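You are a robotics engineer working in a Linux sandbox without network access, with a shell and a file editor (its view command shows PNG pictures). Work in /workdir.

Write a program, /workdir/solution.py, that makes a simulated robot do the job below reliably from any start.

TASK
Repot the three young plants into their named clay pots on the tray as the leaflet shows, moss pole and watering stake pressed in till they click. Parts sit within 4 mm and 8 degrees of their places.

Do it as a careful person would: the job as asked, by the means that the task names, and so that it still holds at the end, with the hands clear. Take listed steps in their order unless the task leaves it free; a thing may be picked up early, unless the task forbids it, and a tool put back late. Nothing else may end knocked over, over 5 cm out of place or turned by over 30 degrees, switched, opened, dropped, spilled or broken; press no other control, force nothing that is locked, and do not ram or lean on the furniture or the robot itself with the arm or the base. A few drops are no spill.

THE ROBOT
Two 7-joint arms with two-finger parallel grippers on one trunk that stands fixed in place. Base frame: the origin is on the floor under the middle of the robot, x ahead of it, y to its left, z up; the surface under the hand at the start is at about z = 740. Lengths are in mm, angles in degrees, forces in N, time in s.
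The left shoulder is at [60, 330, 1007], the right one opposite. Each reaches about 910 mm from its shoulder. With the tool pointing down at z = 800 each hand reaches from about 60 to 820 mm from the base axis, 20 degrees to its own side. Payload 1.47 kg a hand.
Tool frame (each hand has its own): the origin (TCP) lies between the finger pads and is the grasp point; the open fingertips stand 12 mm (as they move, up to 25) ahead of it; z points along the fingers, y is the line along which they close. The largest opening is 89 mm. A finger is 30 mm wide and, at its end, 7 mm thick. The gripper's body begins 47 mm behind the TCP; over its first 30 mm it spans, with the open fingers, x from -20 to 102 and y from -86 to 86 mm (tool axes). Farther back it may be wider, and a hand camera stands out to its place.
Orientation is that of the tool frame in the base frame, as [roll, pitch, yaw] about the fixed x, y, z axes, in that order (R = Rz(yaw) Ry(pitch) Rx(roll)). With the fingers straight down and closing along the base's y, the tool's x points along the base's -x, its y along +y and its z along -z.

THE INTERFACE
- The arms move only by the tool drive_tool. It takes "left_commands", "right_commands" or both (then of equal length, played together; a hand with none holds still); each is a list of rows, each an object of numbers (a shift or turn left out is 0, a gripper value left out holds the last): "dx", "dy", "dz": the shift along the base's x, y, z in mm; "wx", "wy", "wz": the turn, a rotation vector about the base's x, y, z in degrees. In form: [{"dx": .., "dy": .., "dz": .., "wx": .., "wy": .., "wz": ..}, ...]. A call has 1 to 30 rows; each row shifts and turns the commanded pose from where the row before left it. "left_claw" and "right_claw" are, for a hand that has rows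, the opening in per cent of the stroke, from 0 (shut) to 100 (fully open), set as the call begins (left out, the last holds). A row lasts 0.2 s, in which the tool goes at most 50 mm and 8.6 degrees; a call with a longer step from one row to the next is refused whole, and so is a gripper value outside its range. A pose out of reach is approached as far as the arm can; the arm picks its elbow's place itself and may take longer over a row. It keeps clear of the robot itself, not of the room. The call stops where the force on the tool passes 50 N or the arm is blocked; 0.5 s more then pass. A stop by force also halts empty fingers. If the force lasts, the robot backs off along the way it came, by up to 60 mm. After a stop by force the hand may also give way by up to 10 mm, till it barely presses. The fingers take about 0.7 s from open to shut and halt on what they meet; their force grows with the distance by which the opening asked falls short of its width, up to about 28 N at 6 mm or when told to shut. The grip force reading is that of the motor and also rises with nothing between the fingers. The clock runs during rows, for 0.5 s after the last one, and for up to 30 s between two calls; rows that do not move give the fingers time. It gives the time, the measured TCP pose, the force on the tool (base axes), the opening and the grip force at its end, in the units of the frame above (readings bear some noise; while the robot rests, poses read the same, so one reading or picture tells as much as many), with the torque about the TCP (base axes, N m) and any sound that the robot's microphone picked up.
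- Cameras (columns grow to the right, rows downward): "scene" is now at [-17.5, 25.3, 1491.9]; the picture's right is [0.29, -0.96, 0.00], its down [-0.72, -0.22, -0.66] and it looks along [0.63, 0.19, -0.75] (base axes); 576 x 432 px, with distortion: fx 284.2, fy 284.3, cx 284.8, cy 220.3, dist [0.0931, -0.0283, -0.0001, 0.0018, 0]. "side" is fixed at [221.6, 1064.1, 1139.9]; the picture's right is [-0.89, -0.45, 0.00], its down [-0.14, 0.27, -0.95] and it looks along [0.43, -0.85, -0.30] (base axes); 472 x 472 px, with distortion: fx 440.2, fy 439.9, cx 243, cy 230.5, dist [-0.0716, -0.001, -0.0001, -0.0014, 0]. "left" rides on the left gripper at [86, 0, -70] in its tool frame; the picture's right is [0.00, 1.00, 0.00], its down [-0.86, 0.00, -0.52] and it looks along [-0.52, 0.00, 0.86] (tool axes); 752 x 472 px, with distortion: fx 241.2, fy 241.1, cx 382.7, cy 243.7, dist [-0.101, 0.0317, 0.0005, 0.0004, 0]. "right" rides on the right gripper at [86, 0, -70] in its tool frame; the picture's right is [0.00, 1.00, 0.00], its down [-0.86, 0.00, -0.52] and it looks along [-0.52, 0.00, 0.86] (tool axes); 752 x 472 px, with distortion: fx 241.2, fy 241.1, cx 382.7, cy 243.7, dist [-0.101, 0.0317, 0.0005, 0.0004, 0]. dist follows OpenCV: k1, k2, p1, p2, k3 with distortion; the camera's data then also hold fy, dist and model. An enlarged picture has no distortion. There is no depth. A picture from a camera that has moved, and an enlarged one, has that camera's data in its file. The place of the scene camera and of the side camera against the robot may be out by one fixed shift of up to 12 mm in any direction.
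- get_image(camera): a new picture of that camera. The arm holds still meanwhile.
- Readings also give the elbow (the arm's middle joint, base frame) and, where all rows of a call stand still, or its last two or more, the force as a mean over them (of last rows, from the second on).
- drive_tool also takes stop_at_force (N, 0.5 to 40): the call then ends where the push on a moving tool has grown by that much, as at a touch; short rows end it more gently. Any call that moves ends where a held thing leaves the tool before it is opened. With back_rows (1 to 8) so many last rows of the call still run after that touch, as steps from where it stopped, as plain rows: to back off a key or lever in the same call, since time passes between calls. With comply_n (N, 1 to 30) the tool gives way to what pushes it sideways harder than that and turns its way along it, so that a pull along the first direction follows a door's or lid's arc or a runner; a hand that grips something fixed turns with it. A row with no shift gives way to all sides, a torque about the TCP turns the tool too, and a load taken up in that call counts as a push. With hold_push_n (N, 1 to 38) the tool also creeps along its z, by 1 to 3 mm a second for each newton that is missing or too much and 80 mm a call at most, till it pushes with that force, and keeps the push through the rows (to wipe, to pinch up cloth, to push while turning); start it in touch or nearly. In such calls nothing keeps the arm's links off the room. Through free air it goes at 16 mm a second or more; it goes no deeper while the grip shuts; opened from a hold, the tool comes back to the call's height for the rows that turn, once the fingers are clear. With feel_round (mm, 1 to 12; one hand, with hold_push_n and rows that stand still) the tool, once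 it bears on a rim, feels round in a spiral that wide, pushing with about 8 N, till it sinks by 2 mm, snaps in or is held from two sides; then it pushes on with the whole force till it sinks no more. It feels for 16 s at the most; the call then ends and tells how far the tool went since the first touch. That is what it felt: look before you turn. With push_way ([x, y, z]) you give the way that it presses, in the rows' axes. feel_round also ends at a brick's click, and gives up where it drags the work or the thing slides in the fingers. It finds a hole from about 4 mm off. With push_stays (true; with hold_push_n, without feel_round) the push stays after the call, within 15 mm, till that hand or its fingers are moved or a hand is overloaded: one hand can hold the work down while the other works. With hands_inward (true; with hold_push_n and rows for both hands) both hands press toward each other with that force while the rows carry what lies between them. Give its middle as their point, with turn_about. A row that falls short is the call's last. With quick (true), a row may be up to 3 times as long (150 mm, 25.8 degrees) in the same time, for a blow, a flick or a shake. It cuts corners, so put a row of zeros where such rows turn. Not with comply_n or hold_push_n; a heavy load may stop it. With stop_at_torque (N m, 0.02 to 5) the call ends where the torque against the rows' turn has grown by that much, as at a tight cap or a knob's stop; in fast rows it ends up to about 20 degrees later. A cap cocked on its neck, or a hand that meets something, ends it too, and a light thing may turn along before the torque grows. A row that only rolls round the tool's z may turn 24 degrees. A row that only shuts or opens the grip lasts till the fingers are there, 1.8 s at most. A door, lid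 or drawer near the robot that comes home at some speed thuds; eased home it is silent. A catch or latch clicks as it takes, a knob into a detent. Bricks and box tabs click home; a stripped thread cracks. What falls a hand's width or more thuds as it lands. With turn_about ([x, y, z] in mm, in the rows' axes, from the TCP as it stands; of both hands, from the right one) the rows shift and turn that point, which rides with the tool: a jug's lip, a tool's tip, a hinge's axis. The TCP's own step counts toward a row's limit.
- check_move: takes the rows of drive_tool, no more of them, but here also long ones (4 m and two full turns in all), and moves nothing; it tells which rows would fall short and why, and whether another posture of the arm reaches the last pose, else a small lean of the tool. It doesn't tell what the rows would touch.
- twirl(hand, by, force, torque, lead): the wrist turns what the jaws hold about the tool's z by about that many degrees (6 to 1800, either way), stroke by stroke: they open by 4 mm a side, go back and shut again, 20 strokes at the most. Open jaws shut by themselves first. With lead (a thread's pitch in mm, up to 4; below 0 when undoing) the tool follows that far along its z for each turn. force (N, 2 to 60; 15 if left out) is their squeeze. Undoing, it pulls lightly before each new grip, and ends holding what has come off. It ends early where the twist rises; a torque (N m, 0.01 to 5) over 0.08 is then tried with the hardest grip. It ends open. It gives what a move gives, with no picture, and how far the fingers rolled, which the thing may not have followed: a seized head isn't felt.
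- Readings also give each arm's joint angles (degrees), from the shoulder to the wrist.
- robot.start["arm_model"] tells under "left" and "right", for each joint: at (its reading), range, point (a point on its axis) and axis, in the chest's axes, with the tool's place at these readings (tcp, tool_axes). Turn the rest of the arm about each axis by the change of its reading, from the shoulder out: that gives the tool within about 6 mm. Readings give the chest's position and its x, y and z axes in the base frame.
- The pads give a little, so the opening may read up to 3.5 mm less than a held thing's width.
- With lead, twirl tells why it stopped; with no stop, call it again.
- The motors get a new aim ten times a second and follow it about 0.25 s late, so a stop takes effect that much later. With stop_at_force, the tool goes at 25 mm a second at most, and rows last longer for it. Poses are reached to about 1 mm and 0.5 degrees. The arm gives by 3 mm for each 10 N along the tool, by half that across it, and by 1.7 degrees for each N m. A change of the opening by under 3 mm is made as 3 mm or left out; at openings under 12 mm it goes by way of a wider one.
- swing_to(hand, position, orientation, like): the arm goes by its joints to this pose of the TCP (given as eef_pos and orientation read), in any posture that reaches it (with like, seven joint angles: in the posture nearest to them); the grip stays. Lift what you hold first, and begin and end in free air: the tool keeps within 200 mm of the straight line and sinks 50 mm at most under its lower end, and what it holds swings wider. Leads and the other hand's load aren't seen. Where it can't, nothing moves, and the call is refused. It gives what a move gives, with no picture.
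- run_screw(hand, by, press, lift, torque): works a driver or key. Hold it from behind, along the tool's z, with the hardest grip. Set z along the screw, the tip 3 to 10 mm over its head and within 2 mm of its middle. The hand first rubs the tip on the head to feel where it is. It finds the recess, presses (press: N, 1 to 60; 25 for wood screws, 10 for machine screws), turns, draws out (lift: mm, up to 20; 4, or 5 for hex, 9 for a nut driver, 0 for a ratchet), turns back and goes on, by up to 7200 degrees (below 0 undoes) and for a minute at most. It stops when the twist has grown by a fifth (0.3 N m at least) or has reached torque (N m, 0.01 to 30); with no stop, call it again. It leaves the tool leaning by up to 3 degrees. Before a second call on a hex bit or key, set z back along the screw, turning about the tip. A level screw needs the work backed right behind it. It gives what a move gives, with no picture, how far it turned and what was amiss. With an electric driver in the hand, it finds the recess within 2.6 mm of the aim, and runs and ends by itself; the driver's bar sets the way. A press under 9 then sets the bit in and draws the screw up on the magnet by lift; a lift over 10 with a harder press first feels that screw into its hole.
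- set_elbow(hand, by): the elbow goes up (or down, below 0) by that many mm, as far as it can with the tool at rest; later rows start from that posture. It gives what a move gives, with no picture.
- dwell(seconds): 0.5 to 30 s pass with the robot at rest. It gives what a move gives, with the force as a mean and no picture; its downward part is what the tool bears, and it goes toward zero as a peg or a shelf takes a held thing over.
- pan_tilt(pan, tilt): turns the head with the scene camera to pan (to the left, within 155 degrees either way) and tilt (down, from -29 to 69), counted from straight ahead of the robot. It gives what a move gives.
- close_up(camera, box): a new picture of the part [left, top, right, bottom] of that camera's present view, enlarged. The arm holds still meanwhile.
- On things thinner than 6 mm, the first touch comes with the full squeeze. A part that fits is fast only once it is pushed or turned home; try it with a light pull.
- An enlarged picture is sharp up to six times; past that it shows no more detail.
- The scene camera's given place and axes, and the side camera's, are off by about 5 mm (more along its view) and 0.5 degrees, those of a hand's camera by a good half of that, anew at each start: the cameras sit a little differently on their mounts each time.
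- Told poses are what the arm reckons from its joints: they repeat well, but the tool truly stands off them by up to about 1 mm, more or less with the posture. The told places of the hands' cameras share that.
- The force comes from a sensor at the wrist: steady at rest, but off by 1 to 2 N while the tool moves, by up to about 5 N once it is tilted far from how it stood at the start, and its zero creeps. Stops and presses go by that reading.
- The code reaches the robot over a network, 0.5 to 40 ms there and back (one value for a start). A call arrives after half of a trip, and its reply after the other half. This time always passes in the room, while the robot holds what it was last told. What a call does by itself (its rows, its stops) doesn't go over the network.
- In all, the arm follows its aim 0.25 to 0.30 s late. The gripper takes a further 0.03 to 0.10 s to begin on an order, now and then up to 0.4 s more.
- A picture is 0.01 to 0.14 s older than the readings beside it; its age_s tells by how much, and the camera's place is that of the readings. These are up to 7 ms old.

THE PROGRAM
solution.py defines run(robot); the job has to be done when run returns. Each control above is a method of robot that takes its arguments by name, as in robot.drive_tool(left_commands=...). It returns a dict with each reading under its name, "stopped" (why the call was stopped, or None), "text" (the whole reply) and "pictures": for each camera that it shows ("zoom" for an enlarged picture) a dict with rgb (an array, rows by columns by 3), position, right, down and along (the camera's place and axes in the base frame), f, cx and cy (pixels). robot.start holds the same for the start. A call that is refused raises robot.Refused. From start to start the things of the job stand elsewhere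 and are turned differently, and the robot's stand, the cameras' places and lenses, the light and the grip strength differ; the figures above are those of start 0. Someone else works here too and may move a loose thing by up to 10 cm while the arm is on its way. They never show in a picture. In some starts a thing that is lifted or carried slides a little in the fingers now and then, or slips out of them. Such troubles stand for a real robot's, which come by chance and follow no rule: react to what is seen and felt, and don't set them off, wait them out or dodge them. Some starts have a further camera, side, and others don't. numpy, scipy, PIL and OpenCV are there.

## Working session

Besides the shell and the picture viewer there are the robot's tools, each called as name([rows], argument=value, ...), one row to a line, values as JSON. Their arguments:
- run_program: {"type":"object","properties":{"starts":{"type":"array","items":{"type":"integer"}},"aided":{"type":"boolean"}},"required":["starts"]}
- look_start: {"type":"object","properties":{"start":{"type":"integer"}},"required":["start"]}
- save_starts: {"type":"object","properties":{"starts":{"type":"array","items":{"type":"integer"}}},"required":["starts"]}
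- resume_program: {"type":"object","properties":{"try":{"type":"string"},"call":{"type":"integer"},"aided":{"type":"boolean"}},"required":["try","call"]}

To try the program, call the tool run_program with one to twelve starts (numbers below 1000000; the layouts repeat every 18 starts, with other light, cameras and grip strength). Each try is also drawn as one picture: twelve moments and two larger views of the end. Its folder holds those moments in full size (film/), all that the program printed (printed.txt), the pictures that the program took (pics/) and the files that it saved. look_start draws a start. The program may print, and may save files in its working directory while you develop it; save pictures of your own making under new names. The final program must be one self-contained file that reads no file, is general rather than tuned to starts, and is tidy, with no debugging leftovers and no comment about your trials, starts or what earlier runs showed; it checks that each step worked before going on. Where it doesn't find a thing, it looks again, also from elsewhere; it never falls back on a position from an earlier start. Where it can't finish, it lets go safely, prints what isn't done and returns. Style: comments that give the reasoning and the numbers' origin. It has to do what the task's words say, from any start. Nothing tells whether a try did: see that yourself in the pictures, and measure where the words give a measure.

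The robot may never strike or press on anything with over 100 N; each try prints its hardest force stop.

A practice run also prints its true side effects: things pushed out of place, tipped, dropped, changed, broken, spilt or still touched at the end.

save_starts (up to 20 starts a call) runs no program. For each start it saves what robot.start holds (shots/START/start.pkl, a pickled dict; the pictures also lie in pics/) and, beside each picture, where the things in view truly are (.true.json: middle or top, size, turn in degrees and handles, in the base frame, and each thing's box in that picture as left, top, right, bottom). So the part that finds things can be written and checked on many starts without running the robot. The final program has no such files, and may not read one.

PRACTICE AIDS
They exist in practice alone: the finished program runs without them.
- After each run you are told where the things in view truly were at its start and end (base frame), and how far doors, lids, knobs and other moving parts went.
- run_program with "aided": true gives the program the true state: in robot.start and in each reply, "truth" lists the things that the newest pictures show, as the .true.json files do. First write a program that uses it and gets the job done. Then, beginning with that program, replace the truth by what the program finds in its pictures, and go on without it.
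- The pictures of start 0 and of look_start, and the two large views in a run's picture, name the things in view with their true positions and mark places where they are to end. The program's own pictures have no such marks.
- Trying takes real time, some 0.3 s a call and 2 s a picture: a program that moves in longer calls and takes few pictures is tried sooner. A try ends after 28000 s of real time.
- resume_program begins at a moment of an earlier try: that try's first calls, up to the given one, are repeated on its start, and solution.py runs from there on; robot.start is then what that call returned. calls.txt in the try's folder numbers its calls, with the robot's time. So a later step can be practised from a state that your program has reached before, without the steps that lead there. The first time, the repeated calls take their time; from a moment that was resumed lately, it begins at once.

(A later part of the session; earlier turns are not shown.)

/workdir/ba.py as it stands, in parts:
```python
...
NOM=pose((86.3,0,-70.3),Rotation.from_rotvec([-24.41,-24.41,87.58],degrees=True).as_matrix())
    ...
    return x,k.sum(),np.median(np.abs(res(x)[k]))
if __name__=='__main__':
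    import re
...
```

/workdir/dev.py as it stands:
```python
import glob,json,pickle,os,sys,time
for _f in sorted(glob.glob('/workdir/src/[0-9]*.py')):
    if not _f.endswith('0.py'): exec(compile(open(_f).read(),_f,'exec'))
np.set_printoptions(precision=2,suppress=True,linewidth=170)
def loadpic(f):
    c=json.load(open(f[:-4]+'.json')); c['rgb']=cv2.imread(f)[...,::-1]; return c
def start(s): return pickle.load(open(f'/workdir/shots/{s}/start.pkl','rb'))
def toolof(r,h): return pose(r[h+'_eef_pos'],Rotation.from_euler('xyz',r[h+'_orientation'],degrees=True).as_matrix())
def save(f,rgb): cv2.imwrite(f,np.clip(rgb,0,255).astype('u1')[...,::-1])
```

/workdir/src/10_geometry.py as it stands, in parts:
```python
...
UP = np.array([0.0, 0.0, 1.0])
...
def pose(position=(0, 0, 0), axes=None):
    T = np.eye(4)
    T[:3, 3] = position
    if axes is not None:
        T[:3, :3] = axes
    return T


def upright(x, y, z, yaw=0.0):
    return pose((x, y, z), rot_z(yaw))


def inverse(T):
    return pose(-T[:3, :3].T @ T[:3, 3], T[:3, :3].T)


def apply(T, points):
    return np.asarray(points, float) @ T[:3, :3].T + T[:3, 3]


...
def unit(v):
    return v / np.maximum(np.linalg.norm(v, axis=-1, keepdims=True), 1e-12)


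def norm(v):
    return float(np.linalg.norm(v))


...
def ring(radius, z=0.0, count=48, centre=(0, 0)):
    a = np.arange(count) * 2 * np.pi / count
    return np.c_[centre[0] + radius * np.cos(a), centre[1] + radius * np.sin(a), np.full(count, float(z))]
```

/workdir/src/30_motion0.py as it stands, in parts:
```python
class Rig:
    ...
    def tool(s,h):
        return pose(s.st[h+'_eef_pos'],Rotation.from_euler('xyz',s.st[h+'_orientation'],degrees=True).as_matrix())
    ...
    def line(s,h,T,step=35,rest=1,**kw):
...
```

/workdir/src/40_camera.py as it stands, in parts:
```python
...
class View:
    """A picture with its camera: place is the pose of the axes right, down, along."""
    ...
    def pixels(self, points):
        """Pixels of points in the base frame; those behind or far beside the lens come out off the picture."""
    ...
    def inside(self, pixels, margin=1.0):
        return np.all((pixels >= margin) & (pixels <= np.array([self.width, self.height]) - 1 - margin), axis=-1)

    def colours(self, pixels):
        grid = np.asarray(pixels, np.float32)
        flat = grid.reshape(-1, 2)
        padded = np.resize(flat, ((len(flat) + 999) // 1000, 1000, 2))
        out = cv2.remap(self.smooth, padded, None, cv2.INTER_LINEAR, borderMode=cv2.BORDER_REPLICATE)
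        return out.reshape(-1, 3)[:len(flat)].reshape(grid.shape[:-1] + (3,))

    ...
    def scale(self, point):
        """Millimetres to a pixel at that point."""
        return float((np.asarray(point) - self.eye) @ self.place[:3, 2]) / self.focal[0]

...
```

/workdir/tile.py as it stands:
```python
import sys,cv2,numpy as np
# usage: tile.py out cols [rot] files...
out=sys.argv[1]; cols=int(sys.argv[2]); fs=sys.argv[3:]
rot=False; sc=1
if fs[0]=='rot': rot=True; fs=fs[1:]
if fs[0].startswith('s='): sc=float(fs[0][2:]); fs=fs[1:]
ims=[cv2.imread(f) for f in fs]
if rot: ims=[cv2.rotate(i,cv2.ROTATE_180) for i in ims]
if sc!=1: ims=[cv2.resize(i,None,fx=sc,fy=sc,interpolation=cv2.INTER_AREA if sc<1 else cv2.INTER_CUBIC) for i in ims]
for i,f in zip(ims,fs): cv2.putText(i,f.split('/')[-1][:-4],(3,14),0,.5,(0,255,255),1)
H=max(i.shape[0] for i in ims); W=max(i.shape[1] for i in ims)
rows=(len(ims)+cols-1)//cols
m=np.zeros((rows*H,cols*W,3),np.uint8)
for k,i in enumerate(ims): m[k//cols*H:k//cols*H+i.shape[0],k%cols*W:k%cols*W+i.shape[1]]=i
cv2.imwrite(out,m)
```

View /workdir/a.png

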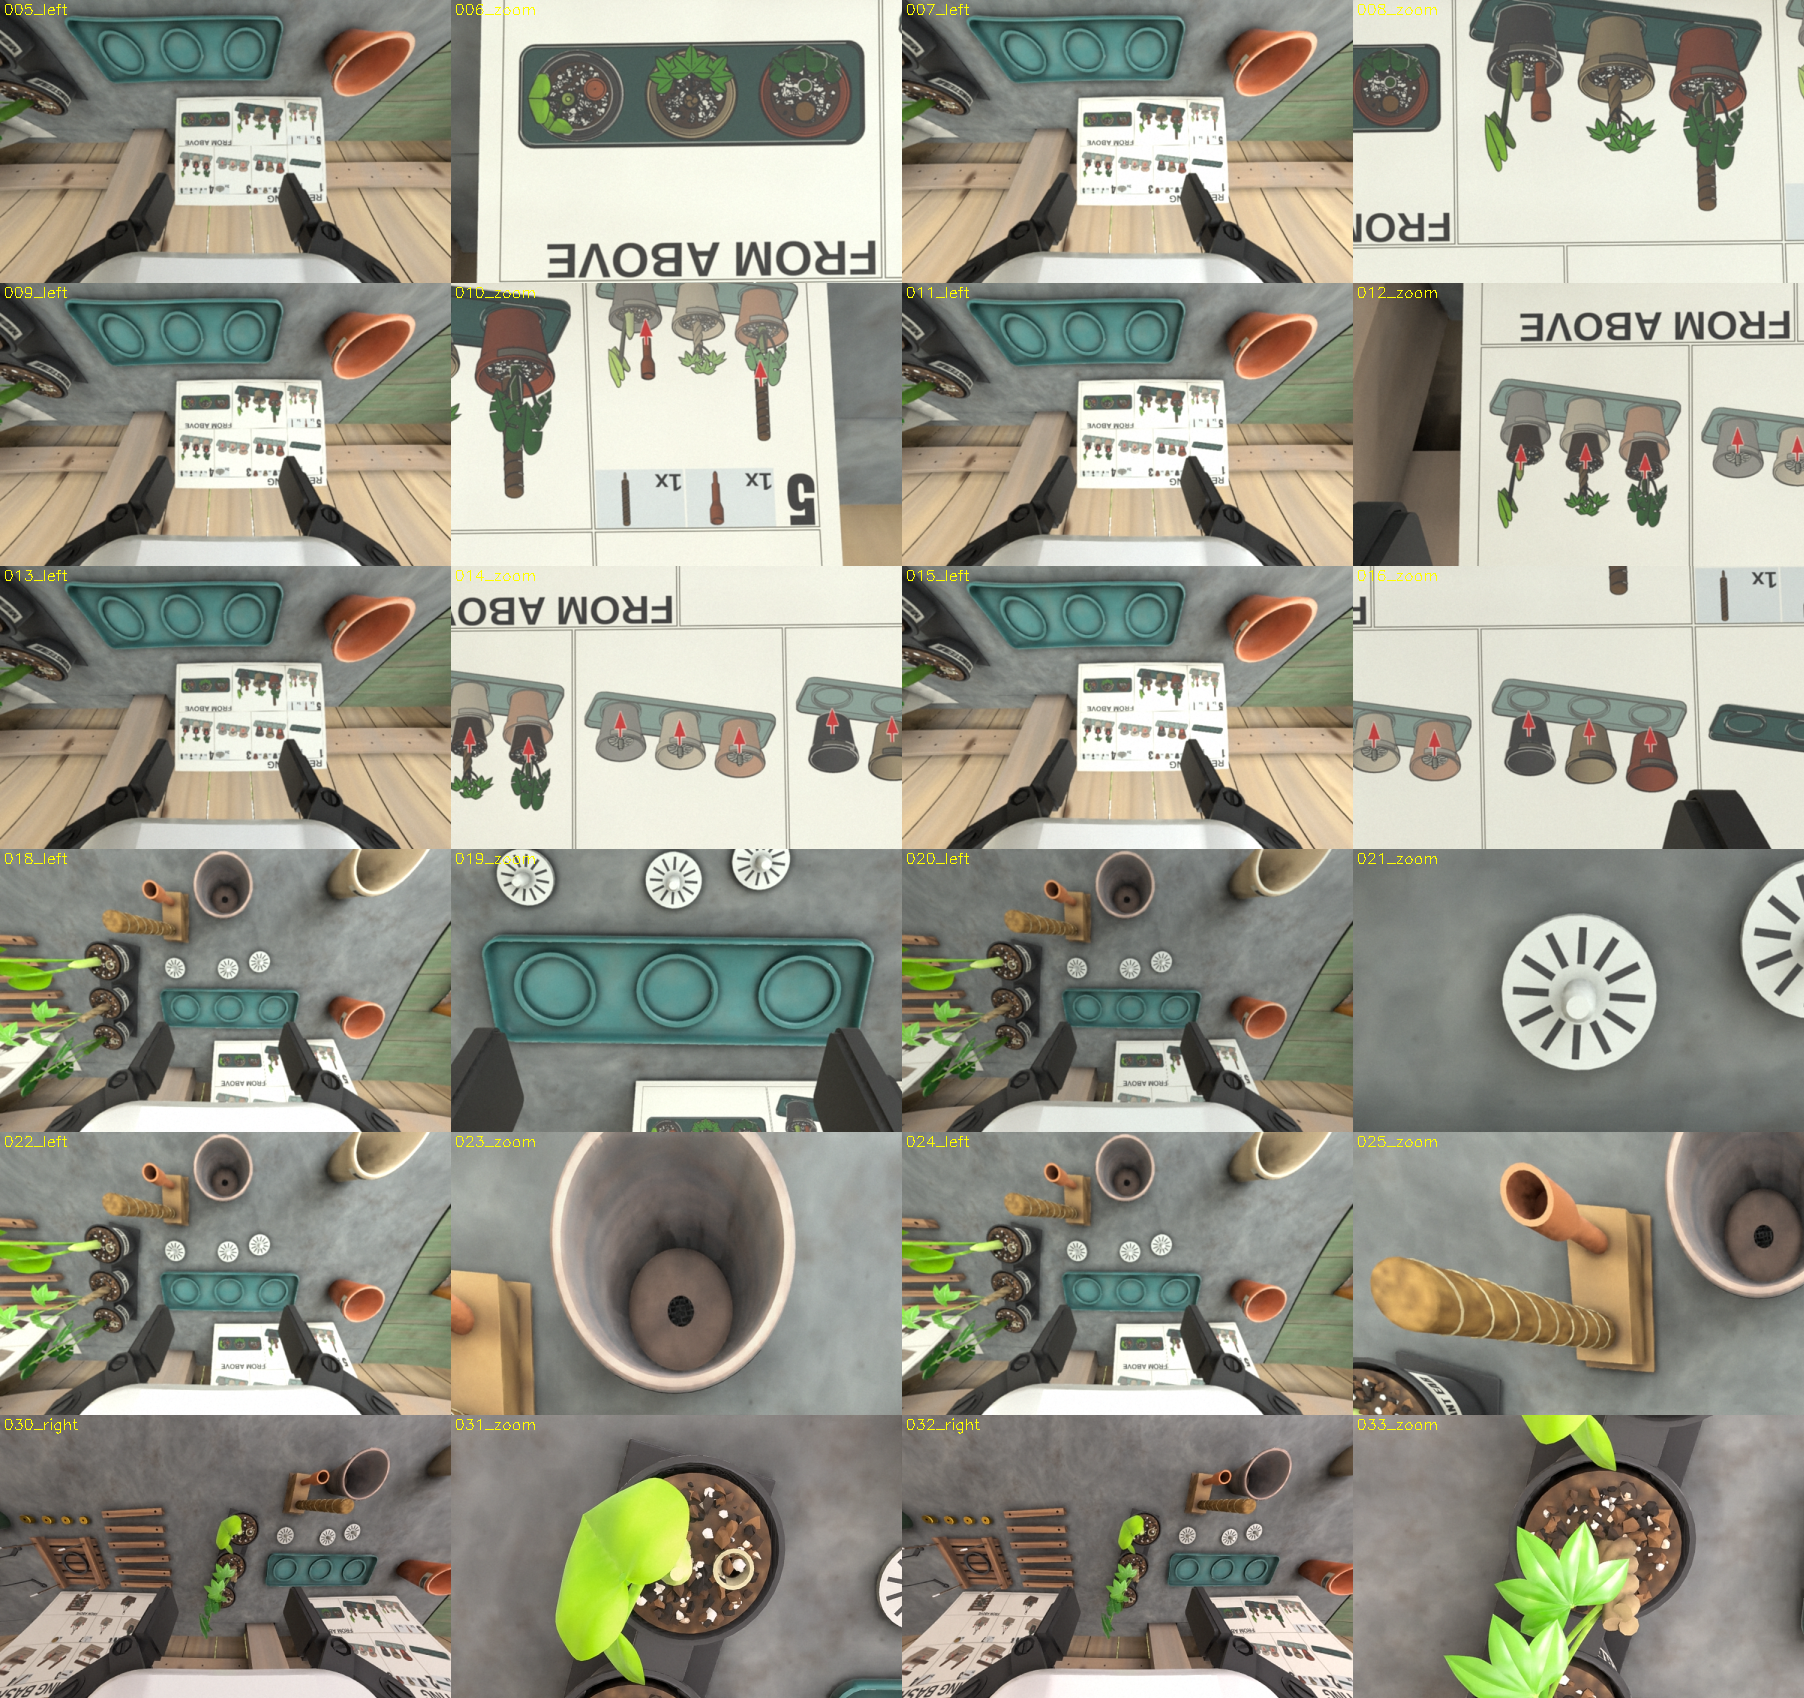

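```bash
cd /workdir && cat > prof.py <<'EOF'
from dev import *
from ba import NOM
BIAS=np.array([1.1,0,-1.9])
SH={'left':np.array([-0.97,-3.07,-0.68])-BIAS,'right':np.array([1.23,.75,-1.6])-BIAS}
def views0():
    out=[]
    for run in ('003','007','008'):
        for f in sorted(glob.glob(f'runs/{run}_start0/pics/*.png')):
            k=f[:-4].split('_')[-1]
            if k in('left','right'): h=k
            elif k!='zoom': h=None; continue
            if run=='007' and k=='zoom' and int(f[-12:-9])>=25: h='right' if int(f[-12:-9])<56 else 'left'
            if h is None: continue
            v=View(loadpic(f))
            if v.eye[2]>1400: continue
            v.tool=v.told@inverse(NOM); v.place=v.tool@pose(-SH[h])@NOM; v.f=f; out.append(v)
    return out
def hough(V,c,rs,zs,maxscale=1.3):
    acc=np.zeros((len(zs),len(rs))); n=0; o=ring(1.,0,72)
    for v in V:
        mid=np.r_[c[:2],c[2]+zs.mean()]
        if not 0<v.scale(mid)<maxscale or not v.inside(v.pixels(mid),15): continue
        P=c+rs[None,:,None,None]*o+zs[:,None,None,None]*UP
        px=v.pixels(P); t=unit(v.pixels(P+.3*np.cross(UP,o))-px); nn=t[...,::-1]*(1,-1)
        a,b=v.colours(px+.8*nn),v.colours(px-.8*nn); ch=np.linalg.norm(a-b,axis=-1)/((a+b).mean(-1)/2+40)
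        acc+=(np.minimum(ch,.2)*v.inside(px)).mean(-1); n+=1
    return acc/max(n,1),n
def show(acc,rs,zs,S=8):
    im=cv2.resize(((acc-acc.min())/np.ptp(acc)*255).astype('u1')[::-1],None,fx=S*(rs[1]-rs[0]),fy=S*(zs[1]-zs[0]),interpolation=cv2.INTER_CUBIC); im=cv2.applyColorMap(im,cv2.COLORMAP_JET)[...,::-1].copy()
    for g in range(0,300,10):
        x=int((g-rs[0]+.25)*S); y=int((zs[-1]-g+.25)*S); cv2.line(im,(x,0),(x,9999),(0,0,0)); cv2.line(im,(0,y),(9999,y),(0,0,0)); cv2.putText(im,str(g),(x+1,10),0,.4,(255,255,255)); cv2.putText(im,str(g),(0,y-1),0,.4,(255,255,255))
    return im
def peaks(acc,rs,zs,k=6):
    m=(acc==ndimage.maximum_filter(acc,5)); i,j=np.nonzero(m); o=np.argsort(-acc[i,j])[:k]; return [(float(rs[j[a]]),float(zs[i[a]]),round(float(acc[i[a],j[a]]),3)) for a in o]
if __name__=='__main__':
    V=views0(); print(len(V)); ims=[]
    for name,c,r,z in (('slate',(430,219,740),(25,60),(-3,106)),('terra',(717,583,740),(25,60),(-3,106)),('ring',(724,231,740),(28,52),(-3,20)),('disc',(600,78,740),(2,34),(-3,36)),('cup',(681,-102,740),(25,52),(55,85)),('stake',(442,97,740),(3,20),(110,136))):
        rs,zs=np.arange(*r,.5),np.arange(*z,.5); a,n=hough(V,np.array(c,float),rs,zs,1.8 if name=='terra' else 1.3); print(name,n,peaks(a,rs,zs)); ims.append(show(a,rs,zs))
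    H=max(i.shape[0] for i in ims); save('a.png',np.hstack([np.pad(i,((0,H-i.shape[0]),(0,6),(0,0))) for i in ims]))
EOF
time python3 prof.py
```

```text
86
slate 19 [(48.5, 100.0, 0.129), (54.5, 98.5, 0.124), (51.0, 101.5, 0.118), (52.5, 94.0, 0.113), (53.0, 102.5, 0.112), (33.5, -3.0, 0.109)]
terra 17 [(50.5, 103.0, 0.151), (55.5, 101.0, 0.138), (47.5, 102.0, 0.136), (37.5, 3.0, 0.113), (38.5, 5.5, 0.112), (45.0, 16.5, 0.095)]
ring 17 [(42.0, 3.0, 0.169), (39.5, 9.5, 0.162), (39.5, 5.5, 0.162), (45.5, 7.5, 0.158), (38.0, 1.0, 0.145), (34.0, 7.0, 0.145)]
disc 18 [(29.5, 0.5, 0.113), (30.5, 8.5, 0.111), (13.0, 18.5, 0.106), (9.0, 10.0, 0.106), (9.5, 11.5, 0.105), (24.0, 13.0, 0.105)]
cup 34 [(25.0, 84.0, 0.104), (43.0, 78.5, 0.102), (45.5, 75.5, 0.099), (26.5, 81.0, 0.098), (25.0, 77.5, 0.098), (25.0, 80.5, 0.098)]
stake 23 [(12.0, 130.5, 0.171), (5.0, 115.5, 0.117), (7.0, 118.5, 0.117), (16.5, 110.5, 0.092), (13.0, 110.0, 0.089)]
real	0m14.474s
user	0m13.728s
sys	0m1.148s
```

View /workdir/a.png

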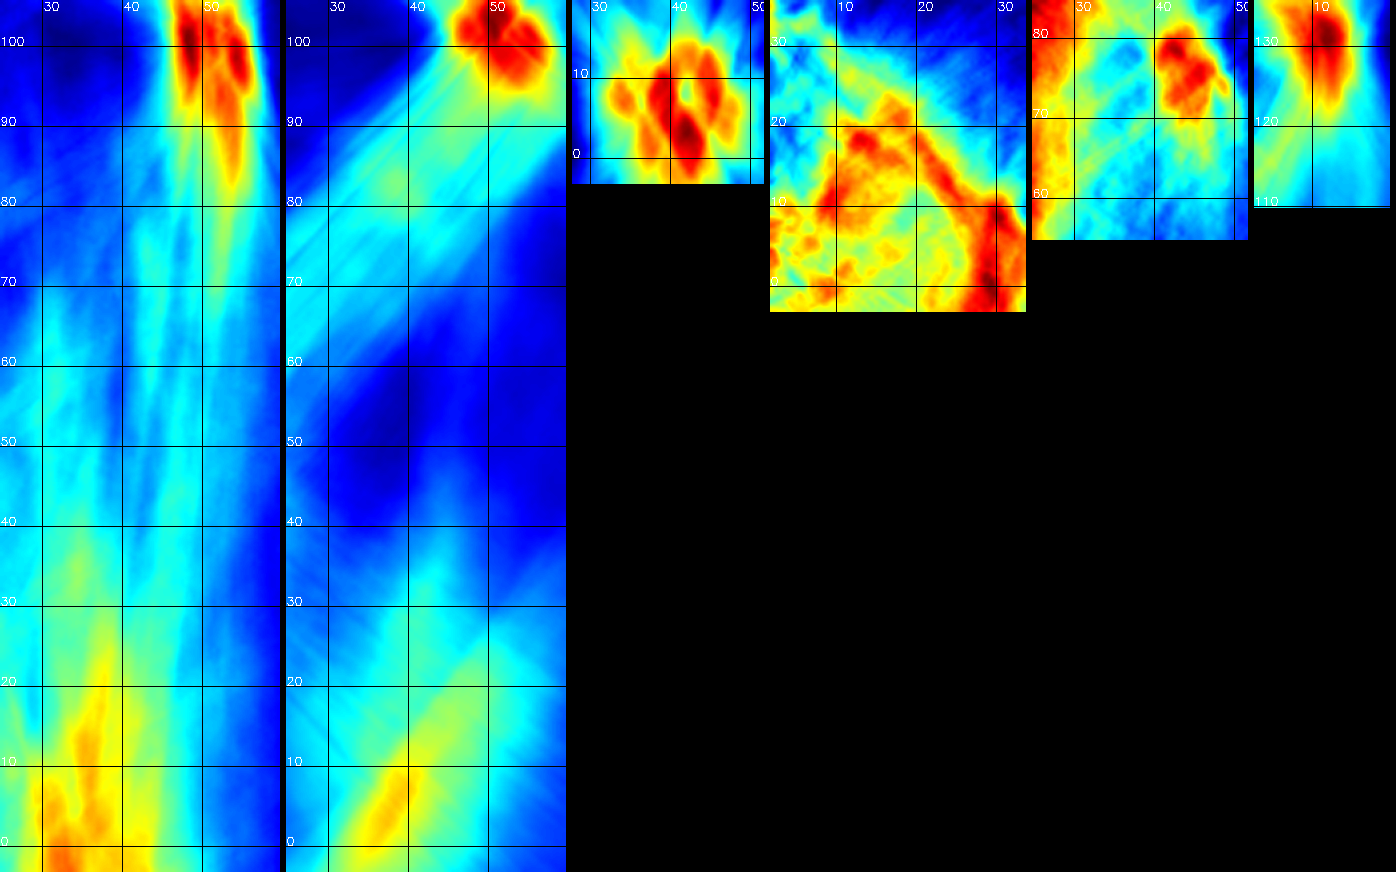

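```bash
cd /workdir && cat > rectv.py <<'EOF'
from dev import *
def rect(v,o,a,b,ra,rb,S=5,gain=1):
    g=np.stack(np.meshgrid(np.arange(*ra,1/S),np.arange(rb[1],rb[0],-1/S)),-1); P=np.array(o,float)+g[...,:1]*np.array(a)+g[...,1:]*np.array(b)
    im=np.clip(cv2.remap(v.rgb,v.pixels(P).astype('f4'),None,cv2.INTER_CUBIC)*1.*gain,0,255).astype('u1'); ov=im.copy()
    for t in range(-300,300,10):
        x=int(round((t-ra[0])*S)); y=int(round((rb[1]-t)*S)); cv2.line(ov,(x,0),(x,9999),(0,255,255)); cv2.line(ov,(0,y),(9999,y),(0,255,255))
    im=cv2.addWeighted(im,.72,ov,.28,0)
    for t in range(-300,300,20):
        x=int(round((t-ra[0])*S)); y=int(round((rb[1]-t)*S)); cv2.putText(im,str(t),(x+1,10),0,.38,(255,255,0)); cv2.putText(im,str(t),(0,y-1),0,.38,(255,255,0))
    return im
def side(v,c,ra,rb,**k):
    d=unit((np.array(c)-v.eye)*(1,1,0)); return rect(v,c,np.cross(d,UP),UP,ra,rb,**k)
def top(v,c,r,**k): return rect(v,c,(0,-1,0),(1,0,0),(-r,r),(-r,r),**k)
def sheet(f,ims,cols=3):
    rows=[]
    for k in range(0,len(ims),cols):
        H=max(i.shape[0] for i in ims[k:k+cols]); rows.append(np.hstack([np.pad(i,((0,H-i.shape[0]),(0,4),(0,0))) for i in ims[k:k+cols]]))
    W=max(r.shape[1] for r in rows); save(f,np.vstack([np.pad(r,((0,4),(0,W-r.shape[1]),(0,0))) for r in rows]))
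EOF
cat > t5.py <<'EOF'
from rectv import *
from prof import views0
V={v.f[5:8]+'_'+v.f.split('/')[-1][:3]:v for v in views0()}
def best(c,n=1,elev=(0,90)):
    L=[]
    for k,v in V.items():
        d=v.eye-c; e=np.degrees(np.arcsin(d[2]/norm(d)))
        if v.scale(c)>0 and v.inside(v.pixels(np.array(c,float)),40) and elev[0]<=e<=elev[1]: L.append((round(v.scale(c),2),k,round(e)))
    return sorted(L)[:n]
for n,c in dict(slate=(430,219,790),terra=(717,583,790),cream=(384,504,790),disc=(600,78,750),stake=(442,97,820),cup=(570,-72,790)).items(): print(n,best(np.array(c),6,(0,35)))
v=View(loadpic('runs/003_start0/pics/045_zoom.png'))
ims=[top(V['003_023'],(430,219,841),60),top(V['003_023'],(430,219,748),60),top(V['003_019'],(724,231,750),66),top(V['003_021'],(602,227,746),36,S=8),top(V['003_031'],(570,-72,816),54),top(V['003_025'],(442,97,870),24,S=8)]
sheet('a.png',ims)
EOF
python3 t5.py; python3 tile.py b.png 4 s=0.9 runs/003_start0/pics/0{45,47,49,51}_zoom.png
```

```text
slate [(np.float64(1.03), '007_035', 19), (np.float64(1.12), '007_043', 29), (np.float64(1.17), '007_044', 29), (np.float64(1.18), '007_039', 16), (np.float64(1.27), '007_040', 16)]
terra [(np.float64(1.63), '007_030', 13), (np.float64(1.68), '007_036', 12), (np.float64(1.81), '007_039', 11), (np.float64(1.89), '007_035', 12), (np.float64(1.95), '007_040', 11), (np.float64(1.97), '003_030', 30)]
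cream [(np.float64(1.45), '007_035', 13), (np.float64(1.68), '007_039', 12), (np.float64(1.81), '007_040', 12)]
disc [(np.float64(0.7), '007_031', 31), (np.float64(0.88), '007_036', 28), (np.float64(0.93), '007_030', 31), (np.float64(0.97), '007_039', 26), (np.float64(0.99), '007_035', 28), (np.float64(1.04), '007_040', 26)]
stake [(np.float64(0.61), '007_030', 25), (np.float64(0.82), '007_035', 20), (np.float64(0.92), '007_043', 32), (np.float64(0.95), '007_039', 17), (np.float64(0.97), '007_044', 32), (np.float64(1.03), '007_040', 17)]
cup [(np.float64(0.61), '007_036', 33), (np.float64(0.68), '007_039', 30), (np.float64(0.69), '007_035', 33), (np.float64(0.73), '007_040', 30), (np.float64(0.82), '007_041', 30)]
```

View /workdir/a.png

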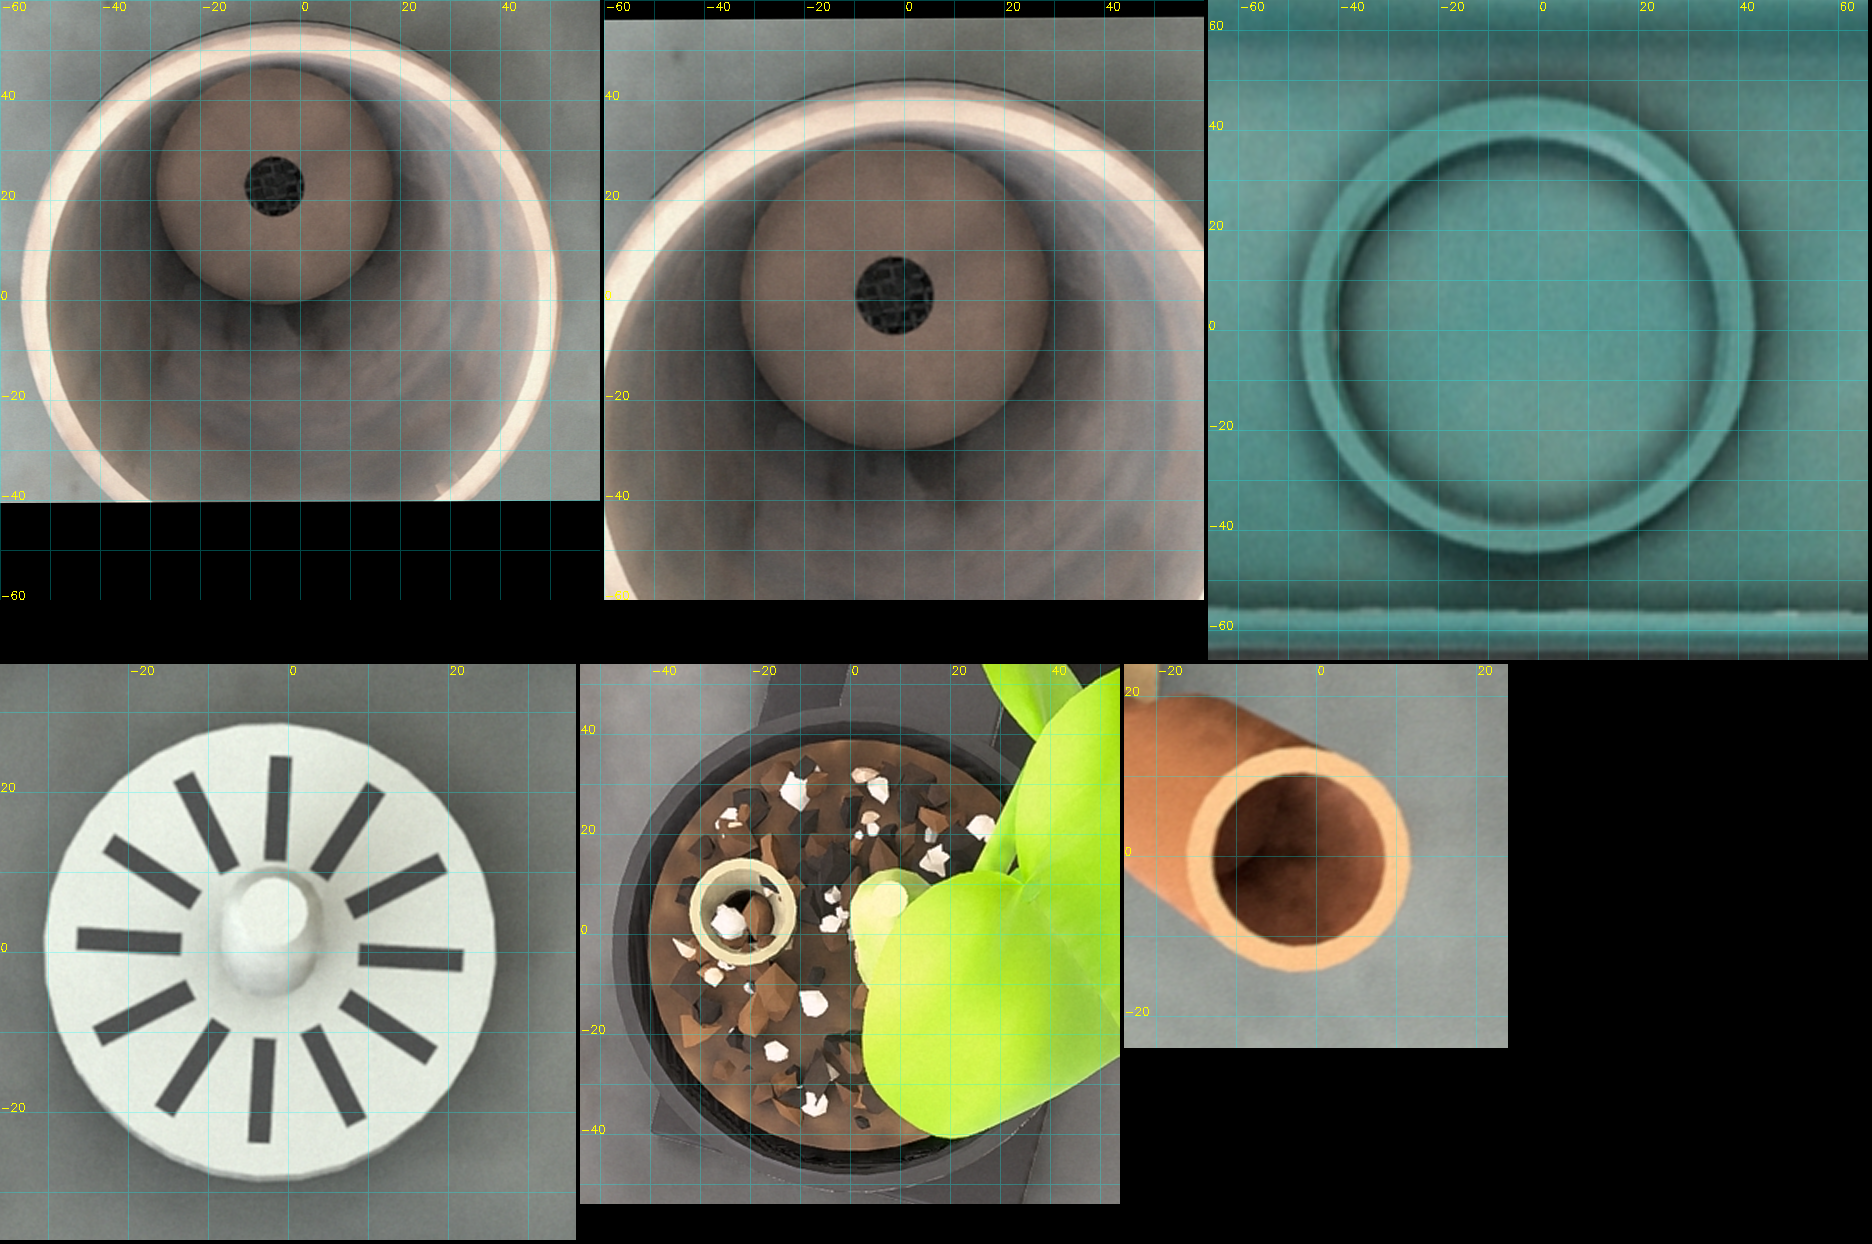

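View /workdir/b.png

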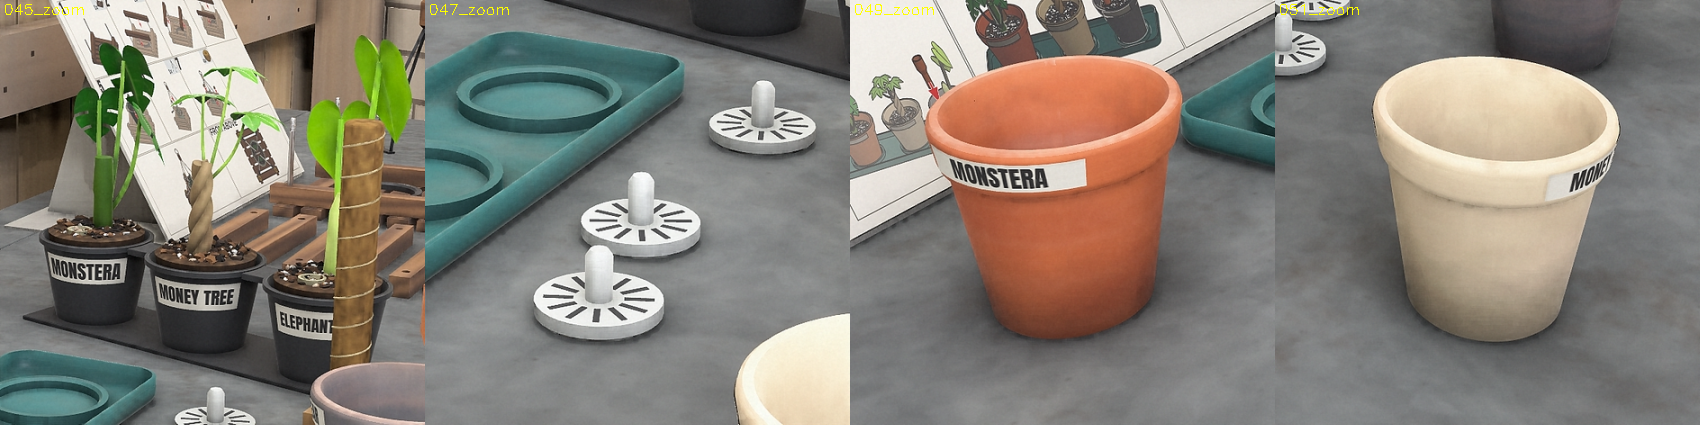

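```bash
cd /workdir && cat > t5.py <<'EOF'
from rectv import *
from prof import views0
V={v.f[5:8]+'_'+v.f.split('/')[-1][:3]:v for v in views0()}
S=lambda n:View(loadpic(f'runs/003_start0/pics/{n}_zoom.png'))
ims=[side(S('051'),(384,504,740),(-70,70),(-30,135),S=4),side(V['007_030'],(442,97,740),(-30,30),(20,145)),side(V['007_031'],(600,78,740),(-36,36),(-20,45),S=7),side(V['007_039'],(570,-72,740),(-60,60),(-20,150),S=4),
 side(V['007_035'],(502,93,740),(-30,30),(20,245),S=3)]
l=cv2.imread('runs/003_start0/pics/010_zoom.png')[...,::-1][::-1,::-1]
ims.append(cv2.resize(l[55:165,200:520],None,fx=4,fy=4,interpolation=cv2.INTER_CUBIC))
sheet('a.png',ims,5)
EOF
python3 t5.py
```

```text
(no output)
```

View /workdir/a.png

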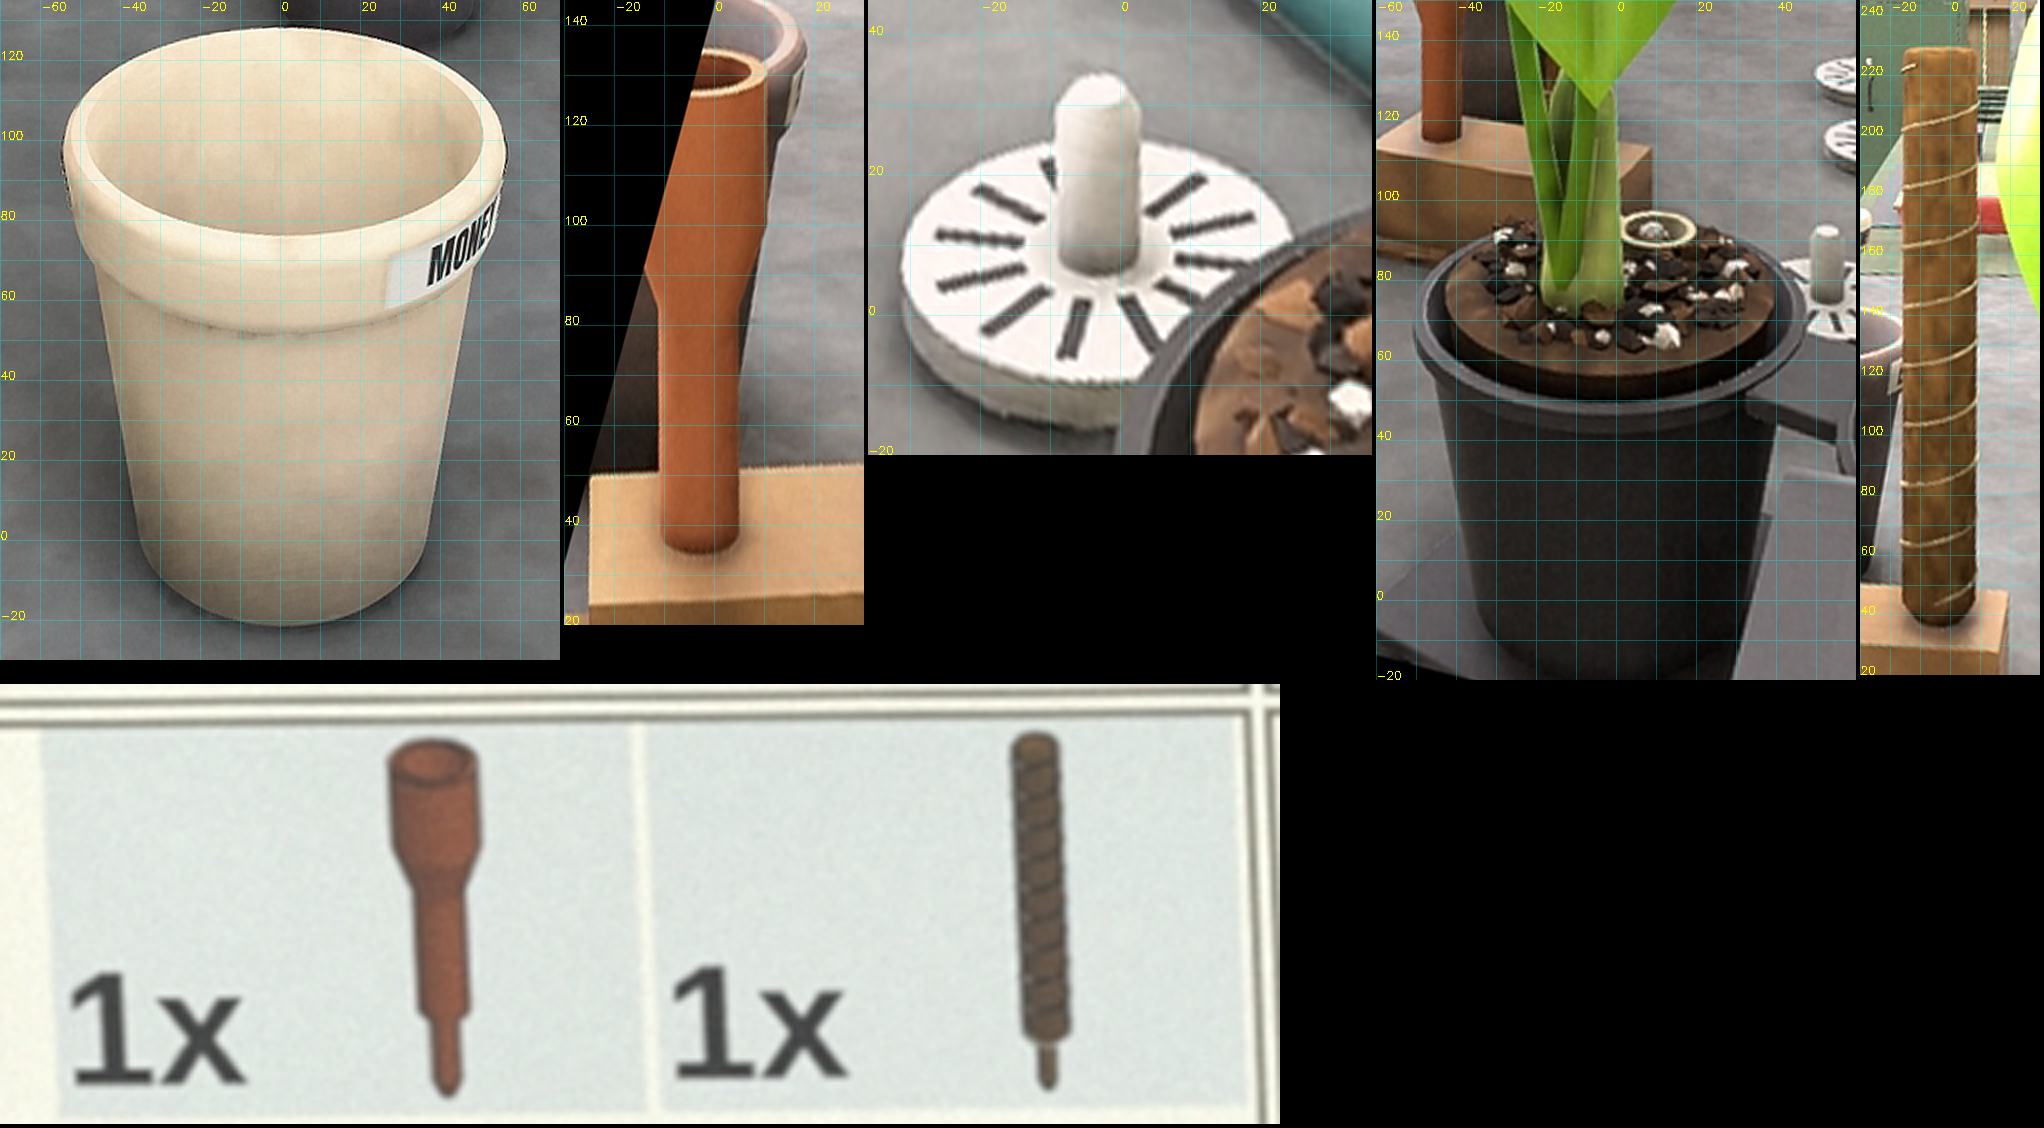

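```bash
cd /workdir && cat > src/50_things.py <<'EOF'


# ---------------------------------------------------------------- the parts
# Sizes are measured on close pictures. Each part's frame stands at the middle of its foot.

BENCH = 740.0


def lathe(profile, centre=(0, 0), spacing=4.0):
    """Surface points of a profile [(radius, z), ...] turned about the vertical."""
    steps = [np.linspace(a, b, int(norm(np.subtract(a, b)) / spacing) + 2)[:-1] for a, b in zip(profile, profile[1:])]
    return np.vstack([ring(r, z, int(2 * np.pi * r / spacing) + 1, centre) for r, z in np.vstack(steps + [profile[-1:]])])


def sheet(corner, edge_a, edge_b, spacing=5.0):
    a, b = (np.linspace(0, 1, int(norm(edge) / spacing) + 2) for edge in (edge_a, edge_b))
    return (np.array(corner, float) + a[:, None, None] * edge_a + b[None, :, None] * edge_b).reshape(-1, 3)


def walls(length, width, height):
    corners = np.array([(1, 1, 0), (-1, 1, 0), (-1, -1, 0), (1, -1, 0), (1, 1, 0)]) * (length / 2, width / 2, 0)
    return np.vstack([sheet(a, b - a, height * UP) for a, b in zip(corners, corners[1:])])


def stalk(*joints, radius=2.5):
    line = np.vstack([np.linspace(a, b, int(norm(np.subtract(a, b)) / 4) + 2) for a, b in zip(joints, joints[1:])])
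    return (line[:, None] + ring(radius, 0, 5)).reshape(-1, 3)


def leaf(middle, half_length, half_width):
    """An oval blade, 5 mm thick to cover its curl."""
    flat = lathe([(0, 0), (1, 0)], spacing=0.15)
    blade = np.array(middle, float) + flat[:, :1] * half_length + flat[:, 1:2] * half_width
    return np.vstack([blade + side * unit(np.cross(half_length, half_width)) for side in (-2.5, 2.5)])
EOF
cat > t6.py <<'EOF'
from dev import *
from prof import views0
from carve import green
SPEC={
'ear':dict(stem=(0,-12),leaves=[((-11,-46,209),(-2,-13,-39),(28,-9,0)),((22,-33,168),(4,-12,-32),(18,9,0))],stalks=[[(-2,-17,72),(-8,-27,140),(-9,-32,212)],[(3,-17,72),(14,-25,140),(20,-25,190)]]),
'money':dict(stem=(0,8),leaves=[((0,-37,210),(0,-23,-3),(23,0,0)),((-27,-24,177),(-16,-14,-5),(15,-18,0)),((28,-23,187),(17,-14,-5),(15,18,0))],stalks=[[(0,3,120),(0,-8,160),(0,-20,210)],[(-4,3,120),(-17,-8,155),(-22,-17,180)],[(4,3,120),(14,-7,160),(20,-15,190)]]),
'monstera':dict(stem=(0,-8),leaves=[((0,-37,195),(0,-14,-29),(26,0,0)),((-31,-27,152),(-5,-13,-24),(12,-16,0)),((28,-28,165),(7,-14,-29),(14,16,0))],stalks=[[(-3,-12,72),(-20,-18,135),(-26,-18,165)],[(3,-12,72),(20,-18,135),(24,-18,185)],[(0,-13,72),(0,-23,140),(0,-26,205)]])}
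PK=upright(681,-102,748,-15.2)
if __name__=='__main__':
    V={v.f[5:8]+'_'+v.f.split('/')[-1][:3]:v for v in views0()}; ims=[]
    for key in ('007_032','007_041','007_060','007_070','007_050','007_039'):
        v=V[key]; im=cv2.resize(v.rgb,None,fx=1.5,fy=1.5); allp=[]
        for (n,s),cx in zip(SPEC.items(),(-115,0,115)):
            T=PK@pose((cx,0,0))
            P=[np.array(m)+ring(1,0,30)[:,:1]*a+ring(1,0,30)[:,1:2]*b for m,a,b in s['leaves']]+[stalk(*j,radius=0)[::5] for j in s['stalks']]+[ring(8,135,12,s['stem']),ring(8,72,12,s['stem']),ring(41,68),ring(10.5,72,14,(0,22))]
            for u,w in v.pixels(apply(T,np.vstack(P)))*1.5+.25: cv2.circle(im,(int(u),int(w)),1,(255,0,255),-1); allp.append((u,w))
        c=np.clip(np.mean(allp,0),[330,350],[1128-330,708-350]).astype(int); ims.append(im[c[1]-350:c[1]+350,c[0]-330:c[0]+330])
    save('a.png',np.vstack([np.hstack(ims[:3]),np.hstack(ims[3:])]))
EOF
python3 t6.py
```

```text
(no output)
```

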